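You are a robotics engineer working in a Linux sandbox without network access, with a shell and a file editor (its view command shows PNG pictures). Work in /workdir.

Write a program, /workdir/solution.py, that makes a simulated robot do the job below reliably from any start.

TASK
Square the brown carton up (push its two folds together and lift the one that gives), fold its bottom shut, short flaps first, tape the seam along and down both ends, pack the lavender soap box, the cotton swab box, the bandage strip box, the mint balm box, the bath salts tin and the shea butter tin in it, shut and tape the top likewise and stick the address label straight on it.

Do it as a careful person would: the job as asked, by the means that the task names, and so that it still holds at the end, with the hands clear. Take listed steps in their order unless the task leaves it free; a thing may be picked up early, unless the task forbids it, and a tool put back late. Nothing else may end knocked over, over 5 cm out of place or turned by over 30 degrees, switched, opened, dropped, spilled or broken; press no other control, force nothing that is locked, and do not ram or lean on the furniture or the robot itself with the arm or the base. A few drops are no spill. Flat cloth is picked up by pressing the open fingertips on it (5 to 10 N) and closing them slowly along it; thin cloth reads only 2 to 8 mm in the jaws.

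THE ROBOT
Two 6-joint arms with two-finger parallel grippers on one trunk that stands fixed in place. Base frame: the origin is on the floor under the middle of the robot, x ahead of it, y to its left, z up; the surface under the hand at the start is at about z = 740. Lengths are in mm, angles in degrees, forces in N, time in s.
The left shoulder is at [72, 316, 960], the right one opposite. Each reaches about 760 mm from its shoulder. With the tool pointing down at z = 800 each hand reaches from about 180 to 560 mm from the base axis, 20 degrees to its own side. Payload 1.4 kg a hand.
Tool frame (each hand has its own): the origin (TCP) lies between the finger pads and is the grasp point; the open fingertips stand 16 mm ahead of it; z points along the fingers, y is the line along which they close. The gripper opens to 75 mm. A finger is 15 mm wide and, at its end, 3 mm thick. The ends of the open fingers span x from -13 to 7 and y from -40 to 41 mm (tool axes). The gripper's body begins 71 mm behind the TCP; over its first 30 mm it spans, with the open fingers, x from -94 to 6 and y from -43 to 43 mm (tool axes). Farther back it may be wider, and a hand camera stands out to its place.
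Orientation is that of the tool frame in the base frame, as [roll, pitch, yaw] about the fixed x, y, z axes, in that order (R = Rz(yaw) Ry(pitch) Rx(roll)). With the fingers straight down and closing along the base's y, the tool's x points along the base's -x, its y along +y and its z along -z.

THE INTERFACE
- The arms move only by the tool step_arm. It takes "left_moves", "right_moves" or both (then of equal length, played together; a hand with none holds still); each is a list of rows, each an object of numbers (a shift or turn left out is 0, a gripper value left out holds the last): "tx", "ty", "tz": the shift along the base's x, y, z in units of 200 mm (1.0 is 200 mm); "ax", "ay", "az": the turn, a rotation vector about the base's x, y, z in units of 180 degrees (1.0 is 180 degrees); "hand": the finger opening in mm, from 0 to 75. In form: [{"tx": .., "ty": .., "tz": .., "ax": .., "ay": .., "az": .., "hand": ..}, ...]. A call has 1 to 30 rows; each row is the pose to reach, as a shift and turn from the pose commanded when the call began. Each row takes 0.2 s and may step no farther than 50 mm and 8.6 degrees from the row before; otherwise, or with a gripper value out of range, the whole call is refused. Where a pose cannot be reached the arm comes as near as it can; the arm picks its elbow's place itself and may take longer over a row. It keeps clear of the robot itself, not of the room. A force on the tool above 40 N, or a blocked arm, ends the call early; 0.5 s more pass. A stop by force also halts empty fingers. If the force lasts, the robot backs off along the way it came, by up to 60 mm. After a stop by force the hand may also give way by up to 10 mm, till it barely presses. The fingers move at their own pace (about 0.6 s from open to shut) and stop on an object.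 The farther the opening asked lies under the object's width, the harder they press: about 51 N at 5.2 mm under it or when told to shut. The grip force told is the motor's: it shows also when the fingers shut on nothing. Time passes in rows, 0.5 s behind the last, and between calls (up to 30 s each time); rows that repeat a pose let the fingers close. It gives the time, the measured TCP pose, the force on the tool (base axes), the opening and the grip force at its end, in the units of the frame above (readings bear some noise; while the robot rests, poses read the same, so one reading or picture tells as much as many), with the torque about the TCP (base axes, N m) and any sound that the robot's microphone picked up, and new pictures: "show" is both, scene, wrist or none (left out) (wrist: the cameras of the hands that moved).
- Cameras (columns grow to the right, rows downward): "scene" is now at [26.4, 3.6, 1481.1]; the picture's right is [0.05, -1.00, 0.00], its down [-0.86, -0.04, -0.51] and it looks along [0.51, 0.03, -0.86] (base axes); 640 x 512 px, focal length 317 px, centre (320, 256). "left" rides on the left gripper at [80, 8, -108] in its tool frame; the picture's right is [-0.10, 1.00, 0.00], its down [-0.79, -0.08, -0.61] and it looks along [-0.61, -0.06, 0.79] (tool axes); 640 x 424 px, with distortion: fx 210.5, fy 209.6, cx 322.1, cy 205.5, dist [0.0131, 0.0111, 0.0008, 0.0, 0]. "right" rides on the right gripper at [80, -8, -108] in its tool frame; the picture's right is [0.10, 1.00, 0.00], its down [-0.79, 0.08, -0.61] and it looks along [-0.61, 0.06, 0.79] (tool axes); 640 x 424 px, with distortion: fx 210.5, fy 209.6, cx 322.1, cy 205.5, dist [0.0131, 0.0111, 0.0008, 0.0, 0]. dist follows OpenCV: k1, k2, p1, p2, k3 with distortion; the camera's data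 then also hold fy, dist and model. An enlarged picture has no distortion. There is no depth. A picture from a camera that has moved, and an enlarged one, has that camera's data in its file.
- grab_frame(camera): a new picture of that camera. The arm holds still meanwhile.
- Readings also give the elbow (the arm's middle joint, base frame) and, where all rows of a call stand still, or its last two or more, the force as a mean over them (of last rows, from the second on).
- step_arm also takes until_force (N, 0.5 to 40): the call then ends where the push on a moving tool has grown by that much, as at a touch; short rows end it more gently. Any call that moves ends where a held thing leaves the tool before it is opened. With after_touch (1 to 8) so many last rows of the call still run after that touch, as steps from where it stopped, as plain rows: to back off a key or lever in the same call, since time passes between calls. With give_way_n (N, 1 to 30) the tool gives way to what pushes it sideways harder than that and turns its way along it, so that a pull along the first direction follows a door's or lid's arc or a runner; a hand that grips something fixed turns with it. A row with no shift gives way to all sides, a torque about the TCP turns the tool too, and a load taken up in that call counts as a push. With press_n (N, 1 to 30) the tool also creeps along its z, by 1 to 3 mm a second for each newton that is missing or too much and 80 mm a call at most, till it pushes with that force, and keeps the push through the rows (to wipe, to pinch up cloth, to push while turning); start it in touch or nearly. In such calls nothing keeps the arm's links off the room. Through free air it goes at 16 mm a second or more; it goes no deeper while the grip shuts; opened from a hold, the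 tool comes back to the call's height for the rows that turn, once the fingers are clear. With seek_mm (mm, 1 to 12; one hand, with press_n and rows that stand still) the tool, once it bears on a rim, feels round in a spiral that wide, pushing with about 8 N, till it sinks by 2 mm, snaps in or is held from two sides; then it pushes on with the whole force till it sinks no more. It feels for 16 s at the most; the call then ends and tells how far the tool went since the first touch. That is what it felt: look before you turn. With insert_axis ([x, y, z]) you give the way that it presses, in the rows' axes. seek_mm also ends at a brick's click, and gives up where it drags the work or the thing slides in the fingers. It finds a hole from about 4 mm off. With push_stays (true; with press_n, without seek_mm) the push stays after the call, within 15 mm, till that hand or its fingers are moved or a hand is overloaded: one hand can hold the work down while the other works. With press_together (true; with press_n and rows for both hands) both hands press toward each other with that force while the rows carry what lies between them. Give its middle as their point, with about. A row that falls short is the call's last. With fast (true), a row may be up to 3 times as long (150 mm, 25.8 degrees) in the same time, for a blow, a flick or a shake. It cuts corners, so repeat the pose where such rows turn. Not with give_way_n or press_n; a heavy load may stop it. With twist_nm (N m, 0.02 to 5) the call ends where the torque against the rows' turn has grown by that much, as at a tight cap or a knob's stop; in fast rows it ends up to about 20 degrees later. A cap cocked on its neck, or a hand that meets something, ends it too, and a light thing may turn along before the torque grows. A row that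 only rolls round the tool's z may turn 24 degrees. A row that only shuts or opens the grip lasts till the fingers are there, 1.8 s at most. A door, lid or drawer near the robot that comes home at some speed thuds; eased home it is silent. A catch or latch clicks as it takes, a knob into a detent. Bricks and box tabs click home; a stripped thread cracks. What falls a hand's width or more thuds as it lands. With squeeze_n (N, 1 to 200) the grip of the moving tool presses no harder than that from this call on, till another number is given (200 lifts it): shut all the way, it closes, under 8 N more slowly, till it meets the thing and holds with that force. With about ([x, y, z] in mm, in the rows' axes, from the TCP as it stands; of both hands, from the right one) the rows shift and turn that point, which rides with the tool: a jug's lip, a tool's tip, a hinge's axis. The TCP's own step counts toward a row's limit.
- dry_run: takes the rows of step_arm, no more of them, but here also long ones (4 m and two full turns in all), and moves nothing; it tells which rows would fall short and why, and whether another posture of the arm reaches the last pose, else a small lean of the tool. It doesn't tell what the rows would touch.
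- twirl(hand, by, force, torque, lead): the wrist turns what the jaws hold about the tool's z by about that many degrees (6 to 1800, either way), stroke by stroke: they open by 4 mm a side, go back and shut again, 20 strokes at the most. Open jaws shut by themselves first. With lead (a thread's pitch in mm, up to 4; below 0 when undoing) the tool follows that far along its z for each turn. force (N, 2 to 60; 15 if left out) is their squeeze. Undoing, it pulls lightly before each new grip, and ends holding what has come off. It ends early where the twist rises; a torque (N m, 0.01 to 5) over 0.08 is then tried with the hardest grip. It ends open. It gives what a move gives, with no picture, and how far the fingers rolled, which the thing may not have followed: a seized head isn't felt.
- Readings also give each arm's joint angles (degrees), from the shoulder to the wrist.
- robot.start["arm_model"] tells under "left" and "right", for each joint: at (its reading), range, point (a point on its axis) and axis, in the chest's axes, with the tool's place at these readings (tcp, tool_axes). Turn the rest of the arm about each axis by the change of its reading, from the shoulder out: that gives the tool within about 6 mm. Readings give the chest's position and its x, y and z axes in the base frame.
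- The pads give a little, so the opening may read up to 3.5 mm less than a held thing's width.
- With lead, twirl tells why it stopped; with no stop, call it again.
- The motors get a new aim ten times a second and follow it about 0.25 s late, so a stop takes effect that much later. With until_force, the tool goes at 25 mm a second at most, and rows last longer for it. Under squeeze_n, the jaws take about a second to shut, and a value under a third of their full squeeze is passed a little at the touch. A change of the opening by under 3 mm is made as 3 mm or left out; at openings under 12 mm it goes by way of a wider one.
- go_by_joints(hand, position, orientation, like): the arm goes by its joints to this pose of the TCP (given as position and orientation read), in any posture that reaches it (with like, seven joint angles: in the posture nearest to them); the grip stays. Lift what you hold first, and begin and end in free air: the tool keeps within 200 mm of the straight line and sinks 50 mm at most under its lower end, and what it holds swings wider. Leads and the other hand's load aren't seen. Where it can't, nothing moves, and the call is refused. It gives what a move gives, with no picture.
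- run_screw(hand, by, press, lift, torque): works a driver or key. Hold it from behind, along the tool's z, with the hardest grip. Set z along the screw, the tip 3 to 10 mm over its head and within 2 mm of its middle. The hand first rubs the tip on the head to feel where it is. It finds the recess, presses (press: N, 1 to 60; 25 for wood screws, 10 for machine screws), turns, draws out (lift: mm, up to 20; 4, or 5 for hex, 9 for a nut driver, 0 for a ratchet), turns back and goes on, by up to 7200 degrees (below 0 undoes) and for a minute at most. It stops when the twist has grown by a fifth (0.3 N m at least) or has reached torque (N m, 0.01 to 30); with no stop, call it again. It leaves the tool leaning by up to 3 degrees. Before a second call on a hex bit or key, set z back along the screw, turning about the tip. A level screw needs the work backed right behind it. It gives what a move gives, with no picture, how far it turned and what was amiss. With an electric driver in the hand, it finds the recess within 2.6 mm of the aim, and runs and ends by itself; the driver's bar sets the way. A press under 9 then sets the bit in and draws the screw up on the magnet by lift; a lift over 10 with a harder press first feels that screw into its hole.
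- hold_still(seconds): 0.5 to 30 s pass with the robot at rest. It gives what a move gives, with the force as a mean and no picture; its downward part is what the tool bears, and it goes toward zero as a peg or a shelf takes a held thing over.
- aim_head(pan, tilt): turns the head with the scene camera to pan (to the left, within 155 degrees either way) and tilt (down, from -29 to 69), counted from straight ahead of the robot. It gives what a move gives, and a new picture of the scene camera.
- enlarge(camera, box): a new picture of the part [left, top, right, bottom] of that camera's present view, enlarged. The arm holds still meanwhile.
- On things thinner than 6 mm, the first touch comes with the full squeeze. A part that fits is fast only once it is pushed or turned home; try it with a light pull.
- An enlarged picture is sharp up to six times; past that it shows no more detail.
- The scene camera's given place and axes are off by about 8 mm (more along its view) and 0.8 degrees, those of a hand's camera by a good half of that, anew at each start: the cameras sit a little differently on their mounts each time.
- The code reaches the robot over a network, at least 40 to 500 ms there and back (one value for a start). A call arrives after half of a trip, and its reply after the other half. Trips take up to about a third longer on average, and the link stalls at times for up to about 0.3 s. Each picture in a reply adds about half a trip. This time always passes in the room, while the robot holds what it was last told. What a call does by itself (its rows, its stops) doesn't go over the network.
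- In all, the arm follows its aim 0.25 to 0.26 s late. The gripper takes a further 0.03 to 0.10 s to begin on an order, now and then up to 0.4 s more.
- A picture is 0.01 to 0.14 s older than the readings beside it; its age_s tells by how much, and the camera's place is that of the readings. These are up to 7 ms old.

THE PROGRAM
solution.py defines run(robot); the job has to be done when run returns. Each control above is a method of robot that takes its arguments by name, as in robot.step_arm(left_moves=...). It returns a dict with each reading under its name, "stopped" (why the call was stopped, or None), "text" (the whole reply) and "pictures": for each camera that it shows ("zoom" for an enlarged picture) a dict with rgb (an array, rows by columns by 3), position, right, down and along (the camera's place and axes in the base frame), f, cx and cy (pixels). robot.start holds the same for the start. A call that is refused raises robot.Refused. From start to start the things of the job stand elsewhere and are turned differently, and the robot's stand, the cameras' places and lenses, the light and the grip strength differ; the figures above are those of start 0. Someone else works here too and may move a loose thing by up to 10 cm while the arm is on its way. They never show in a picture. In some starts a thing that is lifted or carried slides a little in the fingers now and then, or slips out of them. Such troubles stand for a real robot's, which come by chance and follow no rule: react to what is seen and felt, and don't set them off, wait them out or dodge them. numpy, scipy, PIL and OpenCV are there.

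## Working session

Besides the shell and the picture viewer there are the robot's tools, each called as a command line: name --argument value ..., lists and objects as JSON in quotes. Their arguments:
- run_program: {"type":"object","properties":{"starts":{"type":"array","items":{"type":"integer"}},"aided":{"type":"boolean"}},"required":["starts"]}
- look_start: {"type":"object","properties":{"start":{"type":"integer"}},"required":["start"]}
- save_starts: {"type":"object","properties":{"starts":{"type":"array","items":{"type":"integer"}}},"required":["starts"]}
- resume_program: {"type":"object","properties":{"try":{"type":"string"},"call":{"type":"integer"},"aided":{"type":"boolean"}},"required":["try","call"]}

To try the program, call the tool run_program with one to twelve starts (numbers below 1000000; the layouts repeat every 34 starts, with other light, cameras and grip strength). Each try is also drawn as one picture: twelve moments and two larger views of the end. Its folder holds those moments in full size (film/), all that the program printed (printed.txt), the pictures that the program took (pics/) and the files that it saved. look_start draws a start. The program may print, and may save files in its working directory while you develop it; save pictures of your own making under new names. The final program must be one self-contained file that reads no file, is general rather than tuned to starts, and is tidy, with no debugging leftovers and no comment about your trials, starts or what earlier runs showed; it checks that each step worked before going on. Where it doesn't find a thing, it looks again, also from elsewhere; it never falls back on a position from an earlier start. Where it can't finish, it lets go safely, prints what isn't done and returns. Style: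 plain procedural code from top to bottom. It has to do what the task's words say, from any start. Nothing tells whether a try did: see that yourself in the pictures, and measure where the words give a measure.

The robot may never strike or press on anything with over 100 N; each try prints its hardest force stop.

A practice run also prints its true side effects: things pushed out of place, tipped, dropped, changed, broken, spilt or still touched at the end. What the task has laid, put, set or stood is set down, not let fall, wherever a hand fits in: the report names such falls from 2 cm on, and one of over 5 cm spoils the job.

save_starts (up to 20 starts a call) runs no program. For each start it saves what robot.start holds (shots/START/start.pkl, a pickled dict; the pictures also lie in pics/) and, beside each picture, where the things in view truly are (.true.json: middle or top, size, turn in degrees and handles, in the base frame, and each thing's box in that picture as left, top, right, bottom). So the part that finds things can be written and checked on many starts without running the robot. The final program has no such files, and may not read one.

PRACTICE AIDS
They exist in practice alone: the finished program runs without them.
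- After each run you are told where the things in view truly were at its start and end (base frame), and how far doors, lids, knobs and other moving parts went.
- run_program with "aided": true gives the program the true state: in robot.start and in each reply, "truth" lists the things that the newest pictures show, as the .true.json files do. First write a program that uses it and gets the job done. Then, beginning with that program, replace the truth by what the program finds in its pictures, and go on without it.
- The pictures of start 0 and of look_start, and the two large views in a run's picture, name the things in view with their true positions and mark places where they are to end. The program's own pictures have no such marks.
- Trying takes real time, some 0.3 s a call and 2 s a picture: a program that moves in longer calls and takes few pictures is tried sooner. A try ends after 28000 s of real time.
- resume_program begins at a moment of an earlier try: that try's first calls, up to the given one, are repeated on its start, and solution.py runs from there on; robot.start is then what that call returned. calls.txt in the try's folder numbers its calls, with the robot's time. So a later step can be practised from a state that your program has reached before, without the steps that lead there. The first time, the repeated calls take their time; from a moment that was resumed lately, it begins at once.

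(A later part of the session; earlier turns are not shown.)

```bash
cd /workdir; ls dev; ls runs | tail -20
```

```text
box.py
cal1.py
cal2.py
cal3.py
cal4.py
cam.py
col.py
col1.py
dbg.py
e1.py
e10.py
e11.py
e12.py
e13.py
e14.py
e15.py
e16.py
e17.py
e18.py
e19.py
e2.py
e20.py
e21.py
e22.py
e3.py
e4.py
e5.py
e6.py
e7.py
e8.py
e9.py
gs.py
gun.py
kin.py
lay.py
lay2.py
mk.sh
mont.py
motion.py
ortho.py
pack.py
s1.py
t1.py
t10.py
t11.py
t12.py
t13.py
t14.py
t15.py
t16.py
t17.py
t2.py
t3.py
t4.py
t5.py
t6.py
t7.py
t8.py
t9.py
tape.py
ts.py
v.sh
046_start25
047_start25
048_start25
049_start25
050_start25
051_start25
052_start25
053_start25
054_start25
055_start25
056_start25
057_start25
058_start25
059_start25
060_start18
060_start25
061_start1
061_start18
061_start25
061_start28
```

```bash
cd /workdir/dev; cat mk.sh; cat kin.py; cat motion.py; cat dbg.py
```

```text
#!/bin/bash
cd /workdir/dev; cat kin.py motion.py dbg.py "$@" > ../solution.py; python3 -m py_compile ../solution.py
import numpy as np
import cv2
from scipy.spatial.transform import Rotation
from scipy.optimize import least_squares

TABLE = 740.0
X, Y, Z = np.eye(3)
SIDE = {'left': 1.0, 'right': -1.0}


def vec(*a):
    return np.array(a, float)


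def unit(v):
    v = np.asarray(v, float)
    return v / np.linalg.norm(v)


def rot(axis, deg):
    return Rotation.from_rotvec(unit(axis) * np.radians(deg)).as_matrix()


def rotvec(R):
    return np.degrees(Rotation.from_matrix(R).as_rotvec())


def from_rotvec(v):
    return Rotation.from_rotvec(np.radians(v)).as_matrix()


def from_rpy(a):
    return Rotation.from_euler('xyz', a, degrees=True).as_matrix()


def to_rpy(R):
    return Rotation.from_matrix(R).as_euler('xyz', degrees=True)


def tool_axes(z, x):
    """Tool orientation with the fingers along z and the camera side toward x."""
    z = unit(z)
    x = unit(np.asarray(x, float) - z * np.dot(x, z))
    return np.column_stack([x, np.cross(z, x), z])


DOWN = tool_axes(-Z, -X)
LO = vec(-148, -88, 2, -88, 2, -118)
HI = vec(173, 118, 175, 88, 178, 118)
SHOULDER_OUT, UPPER, FORE, FORE_OFF, WRIST, HAND, TCP_OFF = 20.0, 264.0, 245.0, 60.0, 73.7, 166.5, 43.5


def chain(hand, q):
    """Shoulder, elbow, the two wrist joints, TCP and tool axes for six joint angles."""
    s = SIDE[hand]
    R = rot(Z, -s * q[0])
    sh = vec(60, 300 * s, 960) + R @ vec(SHOULDER_OUT, 0, 0)
    R = R @ rot(Y, q[1])
    el = sh + R @ vec(0, 0, UPPER)
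    R = R @ rot(Y, q[2])
    w1 = el + R @ vec(-FORE_OFF, 0, FORE)
    R = R @ rot(Y, q[3])
    w2 = w1 + R @ vec(0, 0, WRIST)
    R = R @ rot(X, -s * (q[4] - 90)) @ rot(Z, -s * q[5])
    return sh, el, w1, w2, w2 + R @ vec(TCP_OFF, 0, HAND), R


def solve_arm(hand, p, R):
    """Joint angles for a TCP pose and the least distance to a joint limit in degrees (below 0: out of reach)."""
    s = SIDE[hand]
    w2 = p - R @ vec(TCP_OFF, 0, HAND) - vec(60, 300 * s, 960)
    az = np.degrees(np.arctan2(w2[1], w2[0]))
    A = rot(Z, -az) @ R
    side = -np.degrees(np.arcsin(np.clip(A[1, 2], -1, 1)))
    pitch = np.degrees(np.arctan2(A[0, 2], A[2, 2]))
    if pitch < -45:
        pitch += 360
    B = (rot(Y, pitch) @ rot(X, side)).T @ A
    roll = np.degrees(np.arctan2(B[1, 0], B[0, 0]))
    r = np.hypot(w2[0], w2[1]) - SHOULDER_OUT - WRIST * np.sin(np.radians(pitch))
    h = w2[2] - WRIST * np.cos(np.radians(pitch))
    fore, d = np.hypot(FORE, FORE_OFF), np.hypot(r, h)
    c = (d * d - UPPER ** 2 - fore ** 2) / (2 * UPPER * fore)
    bend = np.arccos(np.clip(c, -1, 1))
    q2 = np.degrees(np.arctan2(r, h) - np.arctan2(fore * np.sin(bend), UPPER + fore * np.cos(bend)))
    q3 = np.degrees(bend + np.arctan2(FORE_OFF, FORE))
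    q = vec(-s * az, q2, q3, pitch - q2 - q3, 90 - s * side, -s * roll)
    return q, min(np.min(q - LO), np.min(HI - q), (UPPER + fore - 6 - d) / 1.5)


def margin(hand, target):
    return solve_arm(hand, *target)[1]


def eased(hand, target, spare=1.5):
    """The pose with the least change of the tool's lean or roll that the arm can reach."""
    p, R = target
    if margin(hand, target) >= spare:
        return target
    q = solve_arm(hand, p, R)[0]
    R = R @ rot(Z, SIDE[hand] * (q[5] - np.clip(q[5], LO[5] + spare + 1, HI[5] - spare - 1)))
    axis = np.cross(unit((p - vec(60, 300 * SIDE[hand], 0)) * vec(1, 1, 0)), Z)
    for lean in np.arange(0, 70, 0.5):
        for sign in (1, -1):
            if margin(hand, (p, rot(axis, sign * lean) @ R)) >= spare:
                return p, rot(axis, sign * lean) @ R
    return target


def jacobian(hand, q):
    """Shift (mm) and turn (degrees) of the tool for one degree of each joint."""
    p, R = chain(hand, q)[4:]
    moved = [chain(hand, q + 0.01 * e)[4:] for e in np.eye(6)]
    return np.column_stack([np.r_[a - p, rotvec(B @ R.T)] / 0.01 for a, B in moved])
state = {'cmd': {}, 'grip': {}, 'now': None}


def pose(hand):
    """The TCP pose as the motors read it."""
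    now = state['now']
    return np.array(now[hand + '_position'], float), from_rpy(now[hand + '_orientation'])


def force(hand):
    return np.array(state['now'][hand + '_wrist_force'], float)


def gap(hand):
    return float(state['now'][hand + '_finger_gap'])


def begin(robot):
    state['now'] = robot.start
    for hand in SIDE:
        state['cmd'][hand] = pose(hand)
        state['grip'][hand] = gap(hand)


def between(a, b, t):
    return a[0] + (b[0] - a[0]) * t, from_rotvec(rotvec(b[1] @ a[1].T) * t) @ a[1]


def round_by_wrist(hand, a, b):
    """Poses from a to b. A wide turn goes the way that the wrist's joints allow."""
    qa, qb = solve_arm(hand, *a)[0], solve_arm(hand, *b)[0]
    if np.linalg.norm(rotvec(b[1] @ a[1].T)) < 50 and abs(qa[5] - qb[5]) < 90:
        return [between(a, b, t) for t in np.arange(1, 9) / 8]
    return [(a[0] + (b[0] - a[0]) * t, chain(hand, qa + (qb - qa) * t)[5]) for t in np.arange(1, 8) / 8] + [b]


def steps(a, b, mm, deg):
    return max(np.linalg.norm(b[0] - a[0]) / mm, np.linalg.norm(rotvec(b[1] @ a[1].T)) / deg)


def play(robot, rows, grips=None, **options):
    """Sends absolute poses, a list for each hand, in calls of 30 rows at most."""
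    n = len(next(iter(rows.values())))
    for hand, opening in (grips or {}).items():
        state['grip'][hand] = opening
    for first in range(0, n, 30):
        moves = {}
        for hand, poses in rows.items():
            p0, R0 = state['cmd'][hand]
            moves[hand + '_moves'] = []
            for p, R in poses[first:first + 30]:
                t, a = (p - p0) / 200, rotvec(R @ R0.T) / 180
                row = dict(zip(('tx', 'ty', 'tz', 'ax', 'ay', 'az'), map(float, (*t, *a))))
                if grips and hand in grips:
                    row['hand'] = float(grips[hand])
                moves[hand + '_moves'].append(row)
        now = state['now'] = robot.step_arm(**moves, **options)
        now['stopped'] = now['stopped'] or next((k + ': ' + str(now[k]) for k in now if 'out of reach' in k), None)
        for hand, poses in rows.items():
            state['cmd'][hand] = pose(hand) if now['stopped'] else poses[first:first + 30][-1]
        if now['stopped']:
            break
    return now['stopped']


def move(robot, left=None, right=None, mm=35.0, deg=7.0, rest=0, grips=None, **options):
    """Moves one hand or both along lists of poses; the lists of two hands are played in step."""
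    ways = {h: [state['cmd'][h]] + [eased(h, t) for t in (w if isinstance(w, list) else [w])]
            for h, w in (('left', left), ('right', right)) if w is not None}
    legs = max(len(w) for w in ways.values()) - 1
    ways = {h: w + w[-1:] * (legs + 1 - len(w)) for h, w in ways.items()}
    ways = {h: w[:1] + [t for a, b in zip(w, w[1:]) for t in round_by_wrist(h, a, b)] for h, w in ways.items()}
    legs *= 8
    length = np.cumsum([0] + [max(1e-3, *(steps(w[i], w[i + 1], mm, deg) for w in ways.values())) for i in range(legs)])
    n = int(np.ceil(length[-1]))
    rows = {h: [] for h in ways}
    for u in np.interp(np.arange(1, n + 1) / n * length[-1], length, np.arange(legs + 1)):
        i = min(int(u), legs - 1)
        for h, w in ways.items():
            rows[h].append(eased(h, between(w[i], w[i + 1], u - i), 1.0))
    fine = {h: [] for h in ways}
    for i in range(n):
        legs = {h: (rows[h][i - 1] if i else state['cmd'][h], rows[h][i]) for h in ways}
        parts = max(1, int(np.ceil(max(steps(a, b, 48, 8.3) for a, b in legs.values()))))
        for h, (a, b) in legs.items():
            fine[h] += [between(a, b, (k + 1) / parts) for k in range(parts)]
    return play(robot, {h: r + r[-1:] * rest for h, r in fine.items()}, grips, **options)


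def grip(robot, hand, opening, **options):
    return play(robot, {hand: [state['cmd'][hand]] * 2}, {hand: opening}, **options)


def shifted(target, bias):
    return target[0] + bias[0], from_rotvec(bias[1]) @ target[1]


def settle(robot, hand, target, rounds=2):
    """Brings the read pose onto the target in free air; gives the shift and turn by which the command leads it."""
    for _ in range(rounds):
        (p, R), (pc, Rc) = pose(hand), state['cmd'][hand]
        bias = pc - p, rotvec(Rc @ R.T)
        move(robot, **{hand: shifted(target, bias)}, mm=15, deg=4, rest=1)
    return bias


STIFF = vec(200, 350, 225, 14, 12, 10)


def braced(hand, target, loads):
    """The command that brings the soft arm onto the target under loads, given as (place, force on the tool)."""
    p, R = eased(hand, target)
    q = solve_arm(hand, p, R)[0]
    load = np.r_[sum(f for _, f in loads), sum(np.cross(place - p, f) for place, f in loads) * np.pi / 180]
    torque = jacobian(hand, q).T @ load * 0.18 / np.pi
    return chain(hand, q - np.degrees(torque / STIFF))[4:]


def tip_pose(tip, R, point=(0, 0, 16)):
    return tip - R @ vec(*point), R


def pushing(hand, tip, R, push, point=(0, 0, 16)):
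    """The command with which the fingertips stay at tip and push with the given force."""
    return braced(hand, tip_pose(tip, R, point), [(tip, -push)])


def tip(hand, point=(0, 0, 16)):
    p, R = pose(hand)
    return p + R @ vec(*point)


def cs(deg):
    return np.cos(np.radians(deg)), np.sin(np.radians(deg))


def up(target, h):
    return target[0] + h * Z, target[1]


def frame(yaw):
    """The carton's long axis (to the right) and short axis (away)."""
    u = rot(Z, yaw) @ X
    return u, np.cross(Z, u)


def lag(hand, most=45.0):
    """The shift and turn by which the command leads the read pose."""
    (p, R), (pc, Rc) = pose(hand), state['cmd'][hand]
    k = min(1, most / max(1e-6, np.linalg.norm(pc - p)))
    return k * (pc - p), k * rotvec(Rc @ R.T)


def lead(robot, most=45.0, left=None, right=None, **options):
    """Goes from pose to pose against a load, each time leading by as much as the hand lagged before."""
    ways = {h: w for h, w in (('left', left), ('right', right)) if w is not None}
    for i in range(len(next(iter(ways.values())))):
        stopped = move(robot, **{h: shifted(eased(h, w[i]), lag(h, most)) for h, w in ways.items()}, **options)
        if stopped:
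            return stopped


def slant(lean, az):
    """Fingers that lean from straight down toward the bearing az, the camera behind them."""
    d = rot(Z, az) @ X
    return tool_axes(cs(lean)[1] * d - cs(lean)[0] * Z, -d)


def bear_down(robot, presses, rounds=2):
    """Presses fingertips on a level face; presses gives (place, tool axes, force) for each hand. Returns the places as felt."""
    places = {h: p for h, (p, _, _) in presses.items()}
    for _ in range(rounds):
        move(robot, **{h: pushing(h, places[h], R, -f * Z) for h, (_, R, f) in presses.items()}, mm=7, rest=1)
        places = {h: vec(*p[:2], tip(h)[2]) for h, p in places.items()}
    return places
import json, pickle
from PIL import Image
np.set_printoptions(suppress=True)


def truth(o=None):
    o = o or max((state["now"], state.get("seen", state["now"])), key=lambda r: r.get("t", 1e9) if "truth" in r else -1)
    t = o.get('truth', [])
    return {x['name'].replace('brown carton ', ''): x for x in (t['things'] if isinstance(t, dict) else t)}


def report(tag='', hands=('left', 'right')):
    n = state['now']
    s = f"[{n['t']:.1f}] {tag}"
    for h in hands:
        p, R = pose(h); c = state['cmd'][h]
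        s += f" | {h[0]} p{p.round(0)} e{(p - c[0]).round(0)} a{rotvec(R @ c[1].T).round(0)} F{force(h).round(0)} g{gap(h):.0f}"
    if n['stopped']:
        s += ' STOP ' + str(n['stopped'])
    for k in n:
        if 'sound' in k or 'heard' in k: s += f' {k}={n[k]}'
    print(s)


def carton_truth(o=None):
    T = truth(o)
    c = T.get('brown carton')
    s = '' if c is None else f"c{c['centre']} y{c['yaw']} t{c['tilt']}  "
    for k, v in T.items():
        if 'now' in v and ('wall' not in k or k == 'left wall'):
            s += ''.join(w[0] for w in k.split()) + f"={v['now']:.0f} "
    print('   T:', s)
    return T


def project(pic, P):
    d = np.atleast_2d(P) - pic['position']
    z = d @ pic['along']
    return np.column_stack([pic['cx'] + pic['f'] * (d @ pic['right']) / z, pic['cy'] + pic['f'] * (d @ pic['down']) / z])


def zoom(robot, P, half=150, camera='scene'):
    pic = state['scene']
    u, v = project(pic, P)[0]
    w = half * pic['f'] / ((P - pic['position']) @ pic['along'])
    u = np.clip(u, w, 640 - w); v = np.clip(v, .8 * w, 512 - .8 * w)
    o = robot.enlarge(camera=camera, box=[int(u - w), int(v - .8 * w), int(u + w), int(v + .8 * w)])
    state["seen"] = o
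    return o


def head(robot, pan, tilt):
    state['now'] = robot.aim_head(pan=pan, tilt=tilt)
    state['scene'] = state['now']['pictures']['scene']




def joints_log(hand):
    n = state['now']
    q = solve_arm(hand, *pose(hand))[0]; qc = solve_arm(hand, *state['cmd'][hand])[0]
    J = jacobian(hand, q)
    tau = J[:3].T @ force(hand) * 0.0573 + J[3:].T @ vec(*n[hand + '_ft_torque'])
    print('   J', hand, json.dumps([(q - qc).round(2).tolist(), tau.round(2).tolist()]))


def resync():
    for h in SIDE: state['cmd'][h] = pose(h)
```

```bash
cd /workdir/dev; cat s1.py; echo ------; cat e12.py; echo ------; cat box.py; echo -----; cat e15.py
```

```text
PARK = {'left': (vec(200, 520, 1020), DOWN), 'right': (vec(200, -520, 1020), DOWN)}


def leaning(hand, u, lean):
    """Closed fingers that point down and lean out to the hand's own side, the camera toward the robot."""
    v = np.cross(Z, u)
    return rot(v, -SIDE[hand] * lean) @ tool_axes(-Z, -v)


def drag_flat(robot, c0, yaw0, c1, yaw1):
    """Slides the flat carton under two fingertips; c is the middle of its front wall."""
    def both(t, h, down, drag=0):
        c, (u, v) = c0 + (c1 - c0) * t, frame(yaw0 + (yaw1 - yaw0) * t)
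        way = unit(c1 - c0) * drag - down * Z
        return {hand: pushing(hand, c + along * u - 25 * v + (12 + h) * Z, leaning(hand, frame(-90)[0], 35), way)
                for hand, along in (('left', -10), ('right', 170))}
    def go(*way, **options):
        move(robot, **{h: [both(*w)[h] for w in way] for h in SIDE}, **options)
    go((0, 170, 0), (0, 30, 0), grips={'left': 0, 'right': 0})
    go((0, -2, 0), (0, -2, 6), mm=8); report('pressed')
    go(*[(t, -2, 6, 5) for t in np.linspace(0, 1, 5)], (1, -2, 6, 3), mm=12, rest=1); report('dragged')
    go((1, -3, 0), (1, 50, 0), mm=12)


def square_up(robot, c, yaw, shift):
    """Pushes the two folds together, lifts the right one and bends the tube past square, so that it springs back to square."""
    u, v = frame(yaw)

    def left(off, h, lean, down=0, push=0, slide=0):
        return pushing('left', c + (slide - 114 - off) * u + h * Z, leaning('left', u, lean), push * u - down * Z)

    def right(angle, push, slide=0, off=0):
        fold = c + (112 + slide) * u + 154 * (cs(angle)[0] * u + cs(angle)[1] * Z)
        place = fold + np.interp(angle, [0, 40, 90, 135], [2, -8, -18, -16]) * Z + (np.interp(angle, [0, 90, 135], [2, 5, 24]) + off) * u
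        way = -rot(v, -angle * np.interp(angle, [90, 135], [0.2, 0.45])) @ u
        return pushing('right', place, leaning('right', u, np.interp(angle, [10, 60], [6, 20])), push * way)
    move(robot, left=[left(6, 90, 22), left(6, 20, 22)], right=[up(right(0, 0, off=12), 90), up(right(0, 0, off=12), 20)])
    move(robot, left=[left(6, 0, 22), left(6, -2, 22, 6)], right=right(0, 0, off=12), mm=6, rest=1)
    move(robot, right=right(0, 3, -8), mm=6)
    move(robot, left=left(6, -1, 22, 5, 23), right=right(0, 24, -8), mm=6, rest=1); see('squeezed', c)
    move(robot, right=right(9, 24, -8), mm=3, rest=1); see('9', c)
    stages = ((20, 19), (35, 11), (50, 7), (68, 5))
    move(robot, left=[left(6, -1, 22, 5, f) for _, f in stages], right=[right(a, f, -8) for a, f in stages], mm=7, rest=1); see('68', c)
    move(robot, left=[left(4, 14, 22, 0, 4), left(0, 14, 30, 0, 4, shift * 0.6), left(0, 14, 55, 0, 4, shift)],
         right=[right(68, 4, -6), right(68, 4, shift * 0.6), right(72, 4, shift)], mm=10, deg=4, rest=1); see('shifted', c)
    move(robot, left=left(2, 9, 55, 0, 6, shift), right=[right(a, 6, shift) for a in (75, 90, 105)], mm=8, rest=1); see('105', c)
    move(robot, right=[right(a, 7, shift) for a in (120, 135)], mm=8, rest=1); see('135', c)
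    state['now'] = robot.hold_still(seconds=8)
    move(robot, left=left(8, 10, 55, 0, 0, shift), right=[right(a, f, shift, off) for a, f, off in ((120, 3, 0), (100, 0, 4), (85, 0, 20))], mm=10); see('free', c)
    move(robot, left=[left(40, 30, 55, slide=shift), left(110, 200, 40, slide=shift)], right=up(right(85, 0, shift, 60), 130))
------
def see(tag, P, half=300):
    report(tag); zoom(ROBOT[0], P + 50 * Z, half); carton_truth()
ROBOT = []
def run(robot):
    begin(robot); ROBOT.append(robot)
    move(robot, **{h: [up(state['cmd'][h], 60), PARK[h]] for h in SIDE})
    head(robot, 0, 58)
    T = truth(); label = vec(*T['address label']['centre'])
    def flat():
        c = truth()['brown carton']; return vec(*c['centre'][:2], TABLE), c['yaw']
    c, yaw = flat()
    goal = vec(min(490, label[0] + 15), label[1] + 495, TABLE)
    drag_flat(robot, c, yaw, goal, -90)
    see('after drag', goal); print(goal)
    c, yaw = flat()
    square_up(robot, c, yaw, 115)
    see('end', goal)
------
PARK = {'left': (vec(200, 520, 1020), DOWN), 'right': (vec(200, -520, 1020), DOWN)}


def cs(deg):
    return np.cos(np.radians(deg)), np.sin(np.radians(deg))


def squeeze_pose(hand, c, u, pitch, out, inward=70):
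    """Open fingertips on an end wall: c is the point between the two hands, out the distance off the wall."""
    a, inw = rot(u, 90 - pitch) @ np.cross(Z, u), SIDE[hand] * u
    R = tool_axes(cs(inward)[0] * a + cs(inward)[1] * inw, inw)
    return c - (110 + out) * inw - R @ vec(6, 0, 16), R


def quarter_turn(robot, box, goal, yaw1):
    """Tips the standing carton away from the robot onto its side; goal: where its middle is to lie."""
    c, yaw = box
    start, end = vec(*c[:2], TABLE) - 45 * frame(yaw)[1], vec(*goal[:2], TABLE) + 41 * frame(yaw1)[1]

    def both(t, out, lift=0, push=0):
        u = frame(yaw + (yaw1 - yaw) * t)[0]
        P = start + (end - start) * t + (np.dot(cs(90 * t), (128, 124)) + lift) * Z
        poses = {h: squeeze_pose(h, P, u, 110 + 90 * t, out, 77) for h in SIDE}
        return {h: braced(h, w, [(w[0] + w[1] @ vec(0, 0, 16), -push * SIDE[h] * u)]) for h, w in poses.items()}

    def go(way, **options):
        return move(robot, **{h: [w[h] for w in way] for h in SIDE}, **options)
    go([both(0, 50, 130), both(0, 30)], grips={'left': 44, 'right': 44}, rest=1); report('beside'); see('beside', c, 260)
    go([both(0, 6), both(0, 4, 0, 8)], mm=6, rest=2); report('squeezed'); see('squeezed', c, 260)
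    way = [both(t, 4, 16, 8) for t in np.linspace(0, 1, 13)]
    go(way[:7], mm=12, deg=4); report('half'); see('half', c, 260)
    go(way[7:], mm=12, deg=4); report('turned'); see('turned', c, 260)
    go([both(1, 4, -3, 8)], mm=5, rest=2); report('down'); see('down', c, 260)
    go([both(1, 6, -3), both(1, 30)], mm=8)
    go([both(1, 60, 110)])


def stand_up(robot, hand, edge0, u0, depth, edge1, u1, beta=45, dip=14, short=4):
    """Takes the lying carton by its upper near flap and stands it on its far end.
    edge0, edge1: the middle of its far lower edge before and after; depth: from there to the flap's free edge."""
    s = SIDE[hand]

    def at(edge, u, turn, tool_turn, back=0, up=0):
        v = np.cross(Z, u)
        zt = cs(beta)[0] * v + s * cs(beta)[1] * u
        R = rot(u, -tool_turn) @ tool_axes(zt, -s * u)
        g = -(depth - 22) * v + 154 * Z - s * 15 * u
        return edge + rot(u, -turn) @ g - back * R[:, 2] + up * Z, R
    move(robot, **{hand: [at(edge0, u0, 0, dip + 10, 70, 70), at(edge0, u0, 0, dip, 55, 6)]}, grips={hand: 50}, rest=1)
    move(robot, **{hand: at(edge0, u0, 0, dip, 0, 8)}, mm=12, rest=1); report('at flap', [hand])
    zoom(robot, edge0 + 100 * Z - 120 * X, 220)
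    grip(robot, hand, 0, squeeze_n=30); report('gripped', [hand])
    zoom(robot, edge0 + 100 * Z - 120 * X, 220); carton_truth()
    way = []
    for t in np.linspace(0, 1, 11)[1:]:
        k = min(1, t * 1.4)
        turn = (90 - short) * t
        way.append(at(edge0 + (edge1 - edge0) * k, unit(u0 + (u1 - u0) * k), turn, max(dip, turn), 0, 28 * min(1, 4 * t, 0.3 + 4 * (1 - t))))
    move(robot, **{hand: way[:5]}, mm=15, deg=4); report('half', [hand])
    zoom(robot, edge1 + 150 * Z, 250); carton_truth()
    move(robot, **{hand: way[5:]}, mm=15, deg=4); report('up', [hand])
    move(robot, **{hand: at(edge1, u1, 90, 90 - short, 0, -5)}, mm=6, rest=1); report('down', [hand])
    zoom(robot, edge1 + 150 * Z, 250); carton_truth()
    grip(robot, hand, 40)
    move(robot, **{hand: at(edge1, u1, 90, 90 - short, 70, 0)}, mm=15)


def on_flap(hinge, inward, angle, r, off):
    """The point r from the hinge on the outer face of a flap that is folded in by angle."""
    return hinge + r * (cs(angle)[0] * Z + cs(angle)[1] * inward) + off * (cs(angle)[1] * Z - cs(angle)[0] * inward)


def short_pose(hand, c, u, angle, r=54, off=5):
    inw = SIDE[hand] * u
    R = tool_axes(cs(32)[1] * inw - cs(32)[0] * Z + 0.25 * np.cross(Z, u), -inw)
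    return tip_pose(on_flap(c - 4 * Z - 112 * inw, inw, angle, r, off), R)


def long_pose(hand, c, u, angle, r=54, off=6):
    along, inw = SIDE[hand] * u, -SIDE[hand] * np.cross(Z, u)
    R = tool_axes(cs(52)[1] * along - cs(52)[0] * Z + (0.0 if hand == 'left' else 0.35) * inw, -along)
    return tip_pose(on_flap(c - 77 * inw, inw, angle, r, off), R)


def sweep(robot, pose_of, c, u, angles, **k):
    return move(robot, **{h: [pose_of(h, c, u, a) for a in angles] for h in SIDE}, **k)


def lift(robot, h, hands=SIDE, **k):
    return move(robot, **{s: (state['cmd'][s][0] + h * Z, state['cmd'][s][1]) for s in hands}, **k)


def flat_axes(hand, u, yaw=0):
    d = rot(Z, yaw) @ (SIDE[hand] * u)
    return tool_axes(cs(50)[0] * d - cs(50)[1] * Z, Z)


def near_pose(c, u, angle, along=0, r=56, off=4):
    v = np.cross(Z, u)
    return tip_pose(on_flap(c - 77 * v + along * u, v, angle, r, off), tool_axes(cs(35)[0] * v - cs(35)[1] * Z, -Z))


def corner_pose(hand, c, u, side, angle, back=0, down=0, r=56, tilt=27):
    """The pads on a long flap's end (side 1: the far flap), the flap folded in by angle."""
    out, turn = -SIDE[hand] * u, rot(u, side * angle)
    R = turn @ tool_axes(-cs(tilt)[0] * out - cs(tilt)[1] * Z, -Z)
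    return c + side * 77 * np.cross(Z, u) + turn @ (r * Z) + 98 * out - back * R[:, 2] - down * Z, R


def crease_short(robot, c, u, see):
    def sp(h, c, u, a):
        return short_pose(h, c, u, a, r=50)
    move(robot, **{h: [up(sp(h, c, u, -25), 50), sp(h, c, u, -20)] for h in SIDE}, grips={'left': 0, 'right': 0})
    sweep(robot, sp, c, u, np.linspace(-20, 90, 12), mm=8)
    sweep(robot, sp, c, u, np.linspace(90, 128, 5), mm=6, rest=25)
    sweep(robot, sp, c, u, np.linspace(128, 30, 5), mm=20)
    lift(robot, 90)


def fork_pose(c, u, along, across, h):
    R = tool_axes(cs(30)[1] * u - cs(30)[0] * Z, -u)
    return tip_pose(c + along * u + across * np.cross(Z, u) + h * Z, R)


def fold_long(robot, c, u, see):
    v = np.cross(Z, u)
    RA = flat_axes('right', u, -6)
    def A(h, across=22, along=0):
        return tip_pose(c + across * v + along * u + h * Z, RA, (-51, 0, -20))
    def N(a, **k):
        return corner_pose('left', c, u, -1, a, tilt=21, **k)
    def F(a, **k):
        return corner_pose('left', c, u, 1, a, tilt=30, **k)
    move(robot, right=A(100), left=[N(0, back=90, down=-40), N(0, back=50)], grips={'left': 40})
    move(robot, right=A(25), left=N(0), mm=12, rest=1)
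    grip(robot, 'left', 0, squeeze_n=35)
    move(robot, right=A(-12), mm=6, rest=1); see('pressed')
    move(robot, left=[N(a, down=3) for a in np.linspace(0, 48, 7)], mm=6, deg=4, rest=1); see('near 48')
    move(robot, right=A(75), mm=12)
    move(robot, left=[N(a, down=4) for a in np.linspace(48, 76, 4)], right=A(75, -35, 30), mm=10, deg=4, rest=1); see('near 76')
    move(robot, right=A(8, -35, 30), mm=8, rest=1); see('taken')
    grip(robot, 'left', 12)
    move(robot, left=N(76, back=45, down=4), mm=10)
    move(robot, right=A(-5, -35, 30), mm=6, rest=1); see('near flat')
    move(robot, left=[N(50, back=70, down=-20), F(0, back=70, down=-10), F(0, back=45)], grips={'left': 40})
    move(robot, left=F(0), mm=12, rest=1)
    grip(robot, 'left', 0); see('far gripped')
    move(robot, left=[F(a, down=3) for a in np.linspace(0, 60, 7)], mm=6, deg=4, rest=20); see('far 60')
    move(robot, right=A(70, -35, 30), mm=12)
    move(robot, right=A(70, 0, 35), grips={'right': 44}, rest=1)
    move(robot, right=A(28, 0, 35), mm=8, rest=1); see('on both')
    grip(robot, 'left', 12)
    move(robot, left=F(60, back=45, down=3), mm=10)
    move(robot, right=A(-8, 0, 35), mm=6, rest=1); see('both flat')
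    move(robot, left=[up(F(60, back=45), 40), fork_pose(c, u, -85, 0, 60), fork_pose(c, u, -85, 0, 20)], grips={'left': 50})
    move(robot, left=fork_pose(c, u, -85, 0, -9), mm=6, rest=2); see('fork')
    move(robot, right=A(80, 0, 50), mm=12); see('held')
-----
def run(robot):
    begin(robot)
    head(robot, 0, 58)
    goal = vec(465, -60, TABLE)
    def see(tag):
        report(tag); zoom(robot, goal + 170 * Z, 200); carton_truth()
    c, u = vec(465, -55, 912), frame(-62)[0]
    def sp(h, a):
        return short_pose(h, c, u, a, r=np.interp(a, [30, 90], [62, 54]))
    move(robot, **{h: [up(sp(h, -25), 50), sp(h, -20)] for h in SIDE}, grips={'left': 0, 'right': 0}); see('start')
    for aa in ((-5, 8, 18), (28, 40), (52, 64), (78, 92), (106, 118), (126,)):
        lead(robot, **{h: [sp(h, a) for a in aa] for h in SIDE}, mm=8); see(str(aa))
    state['now'] = robot.hold_still(seconds=6)
    move(robot, **{h: [sp(h, a) for a in (100, 70, 40)] + [up(sp(h, 40), 90)] for h in SIDE}, mm=20); see('free')
```

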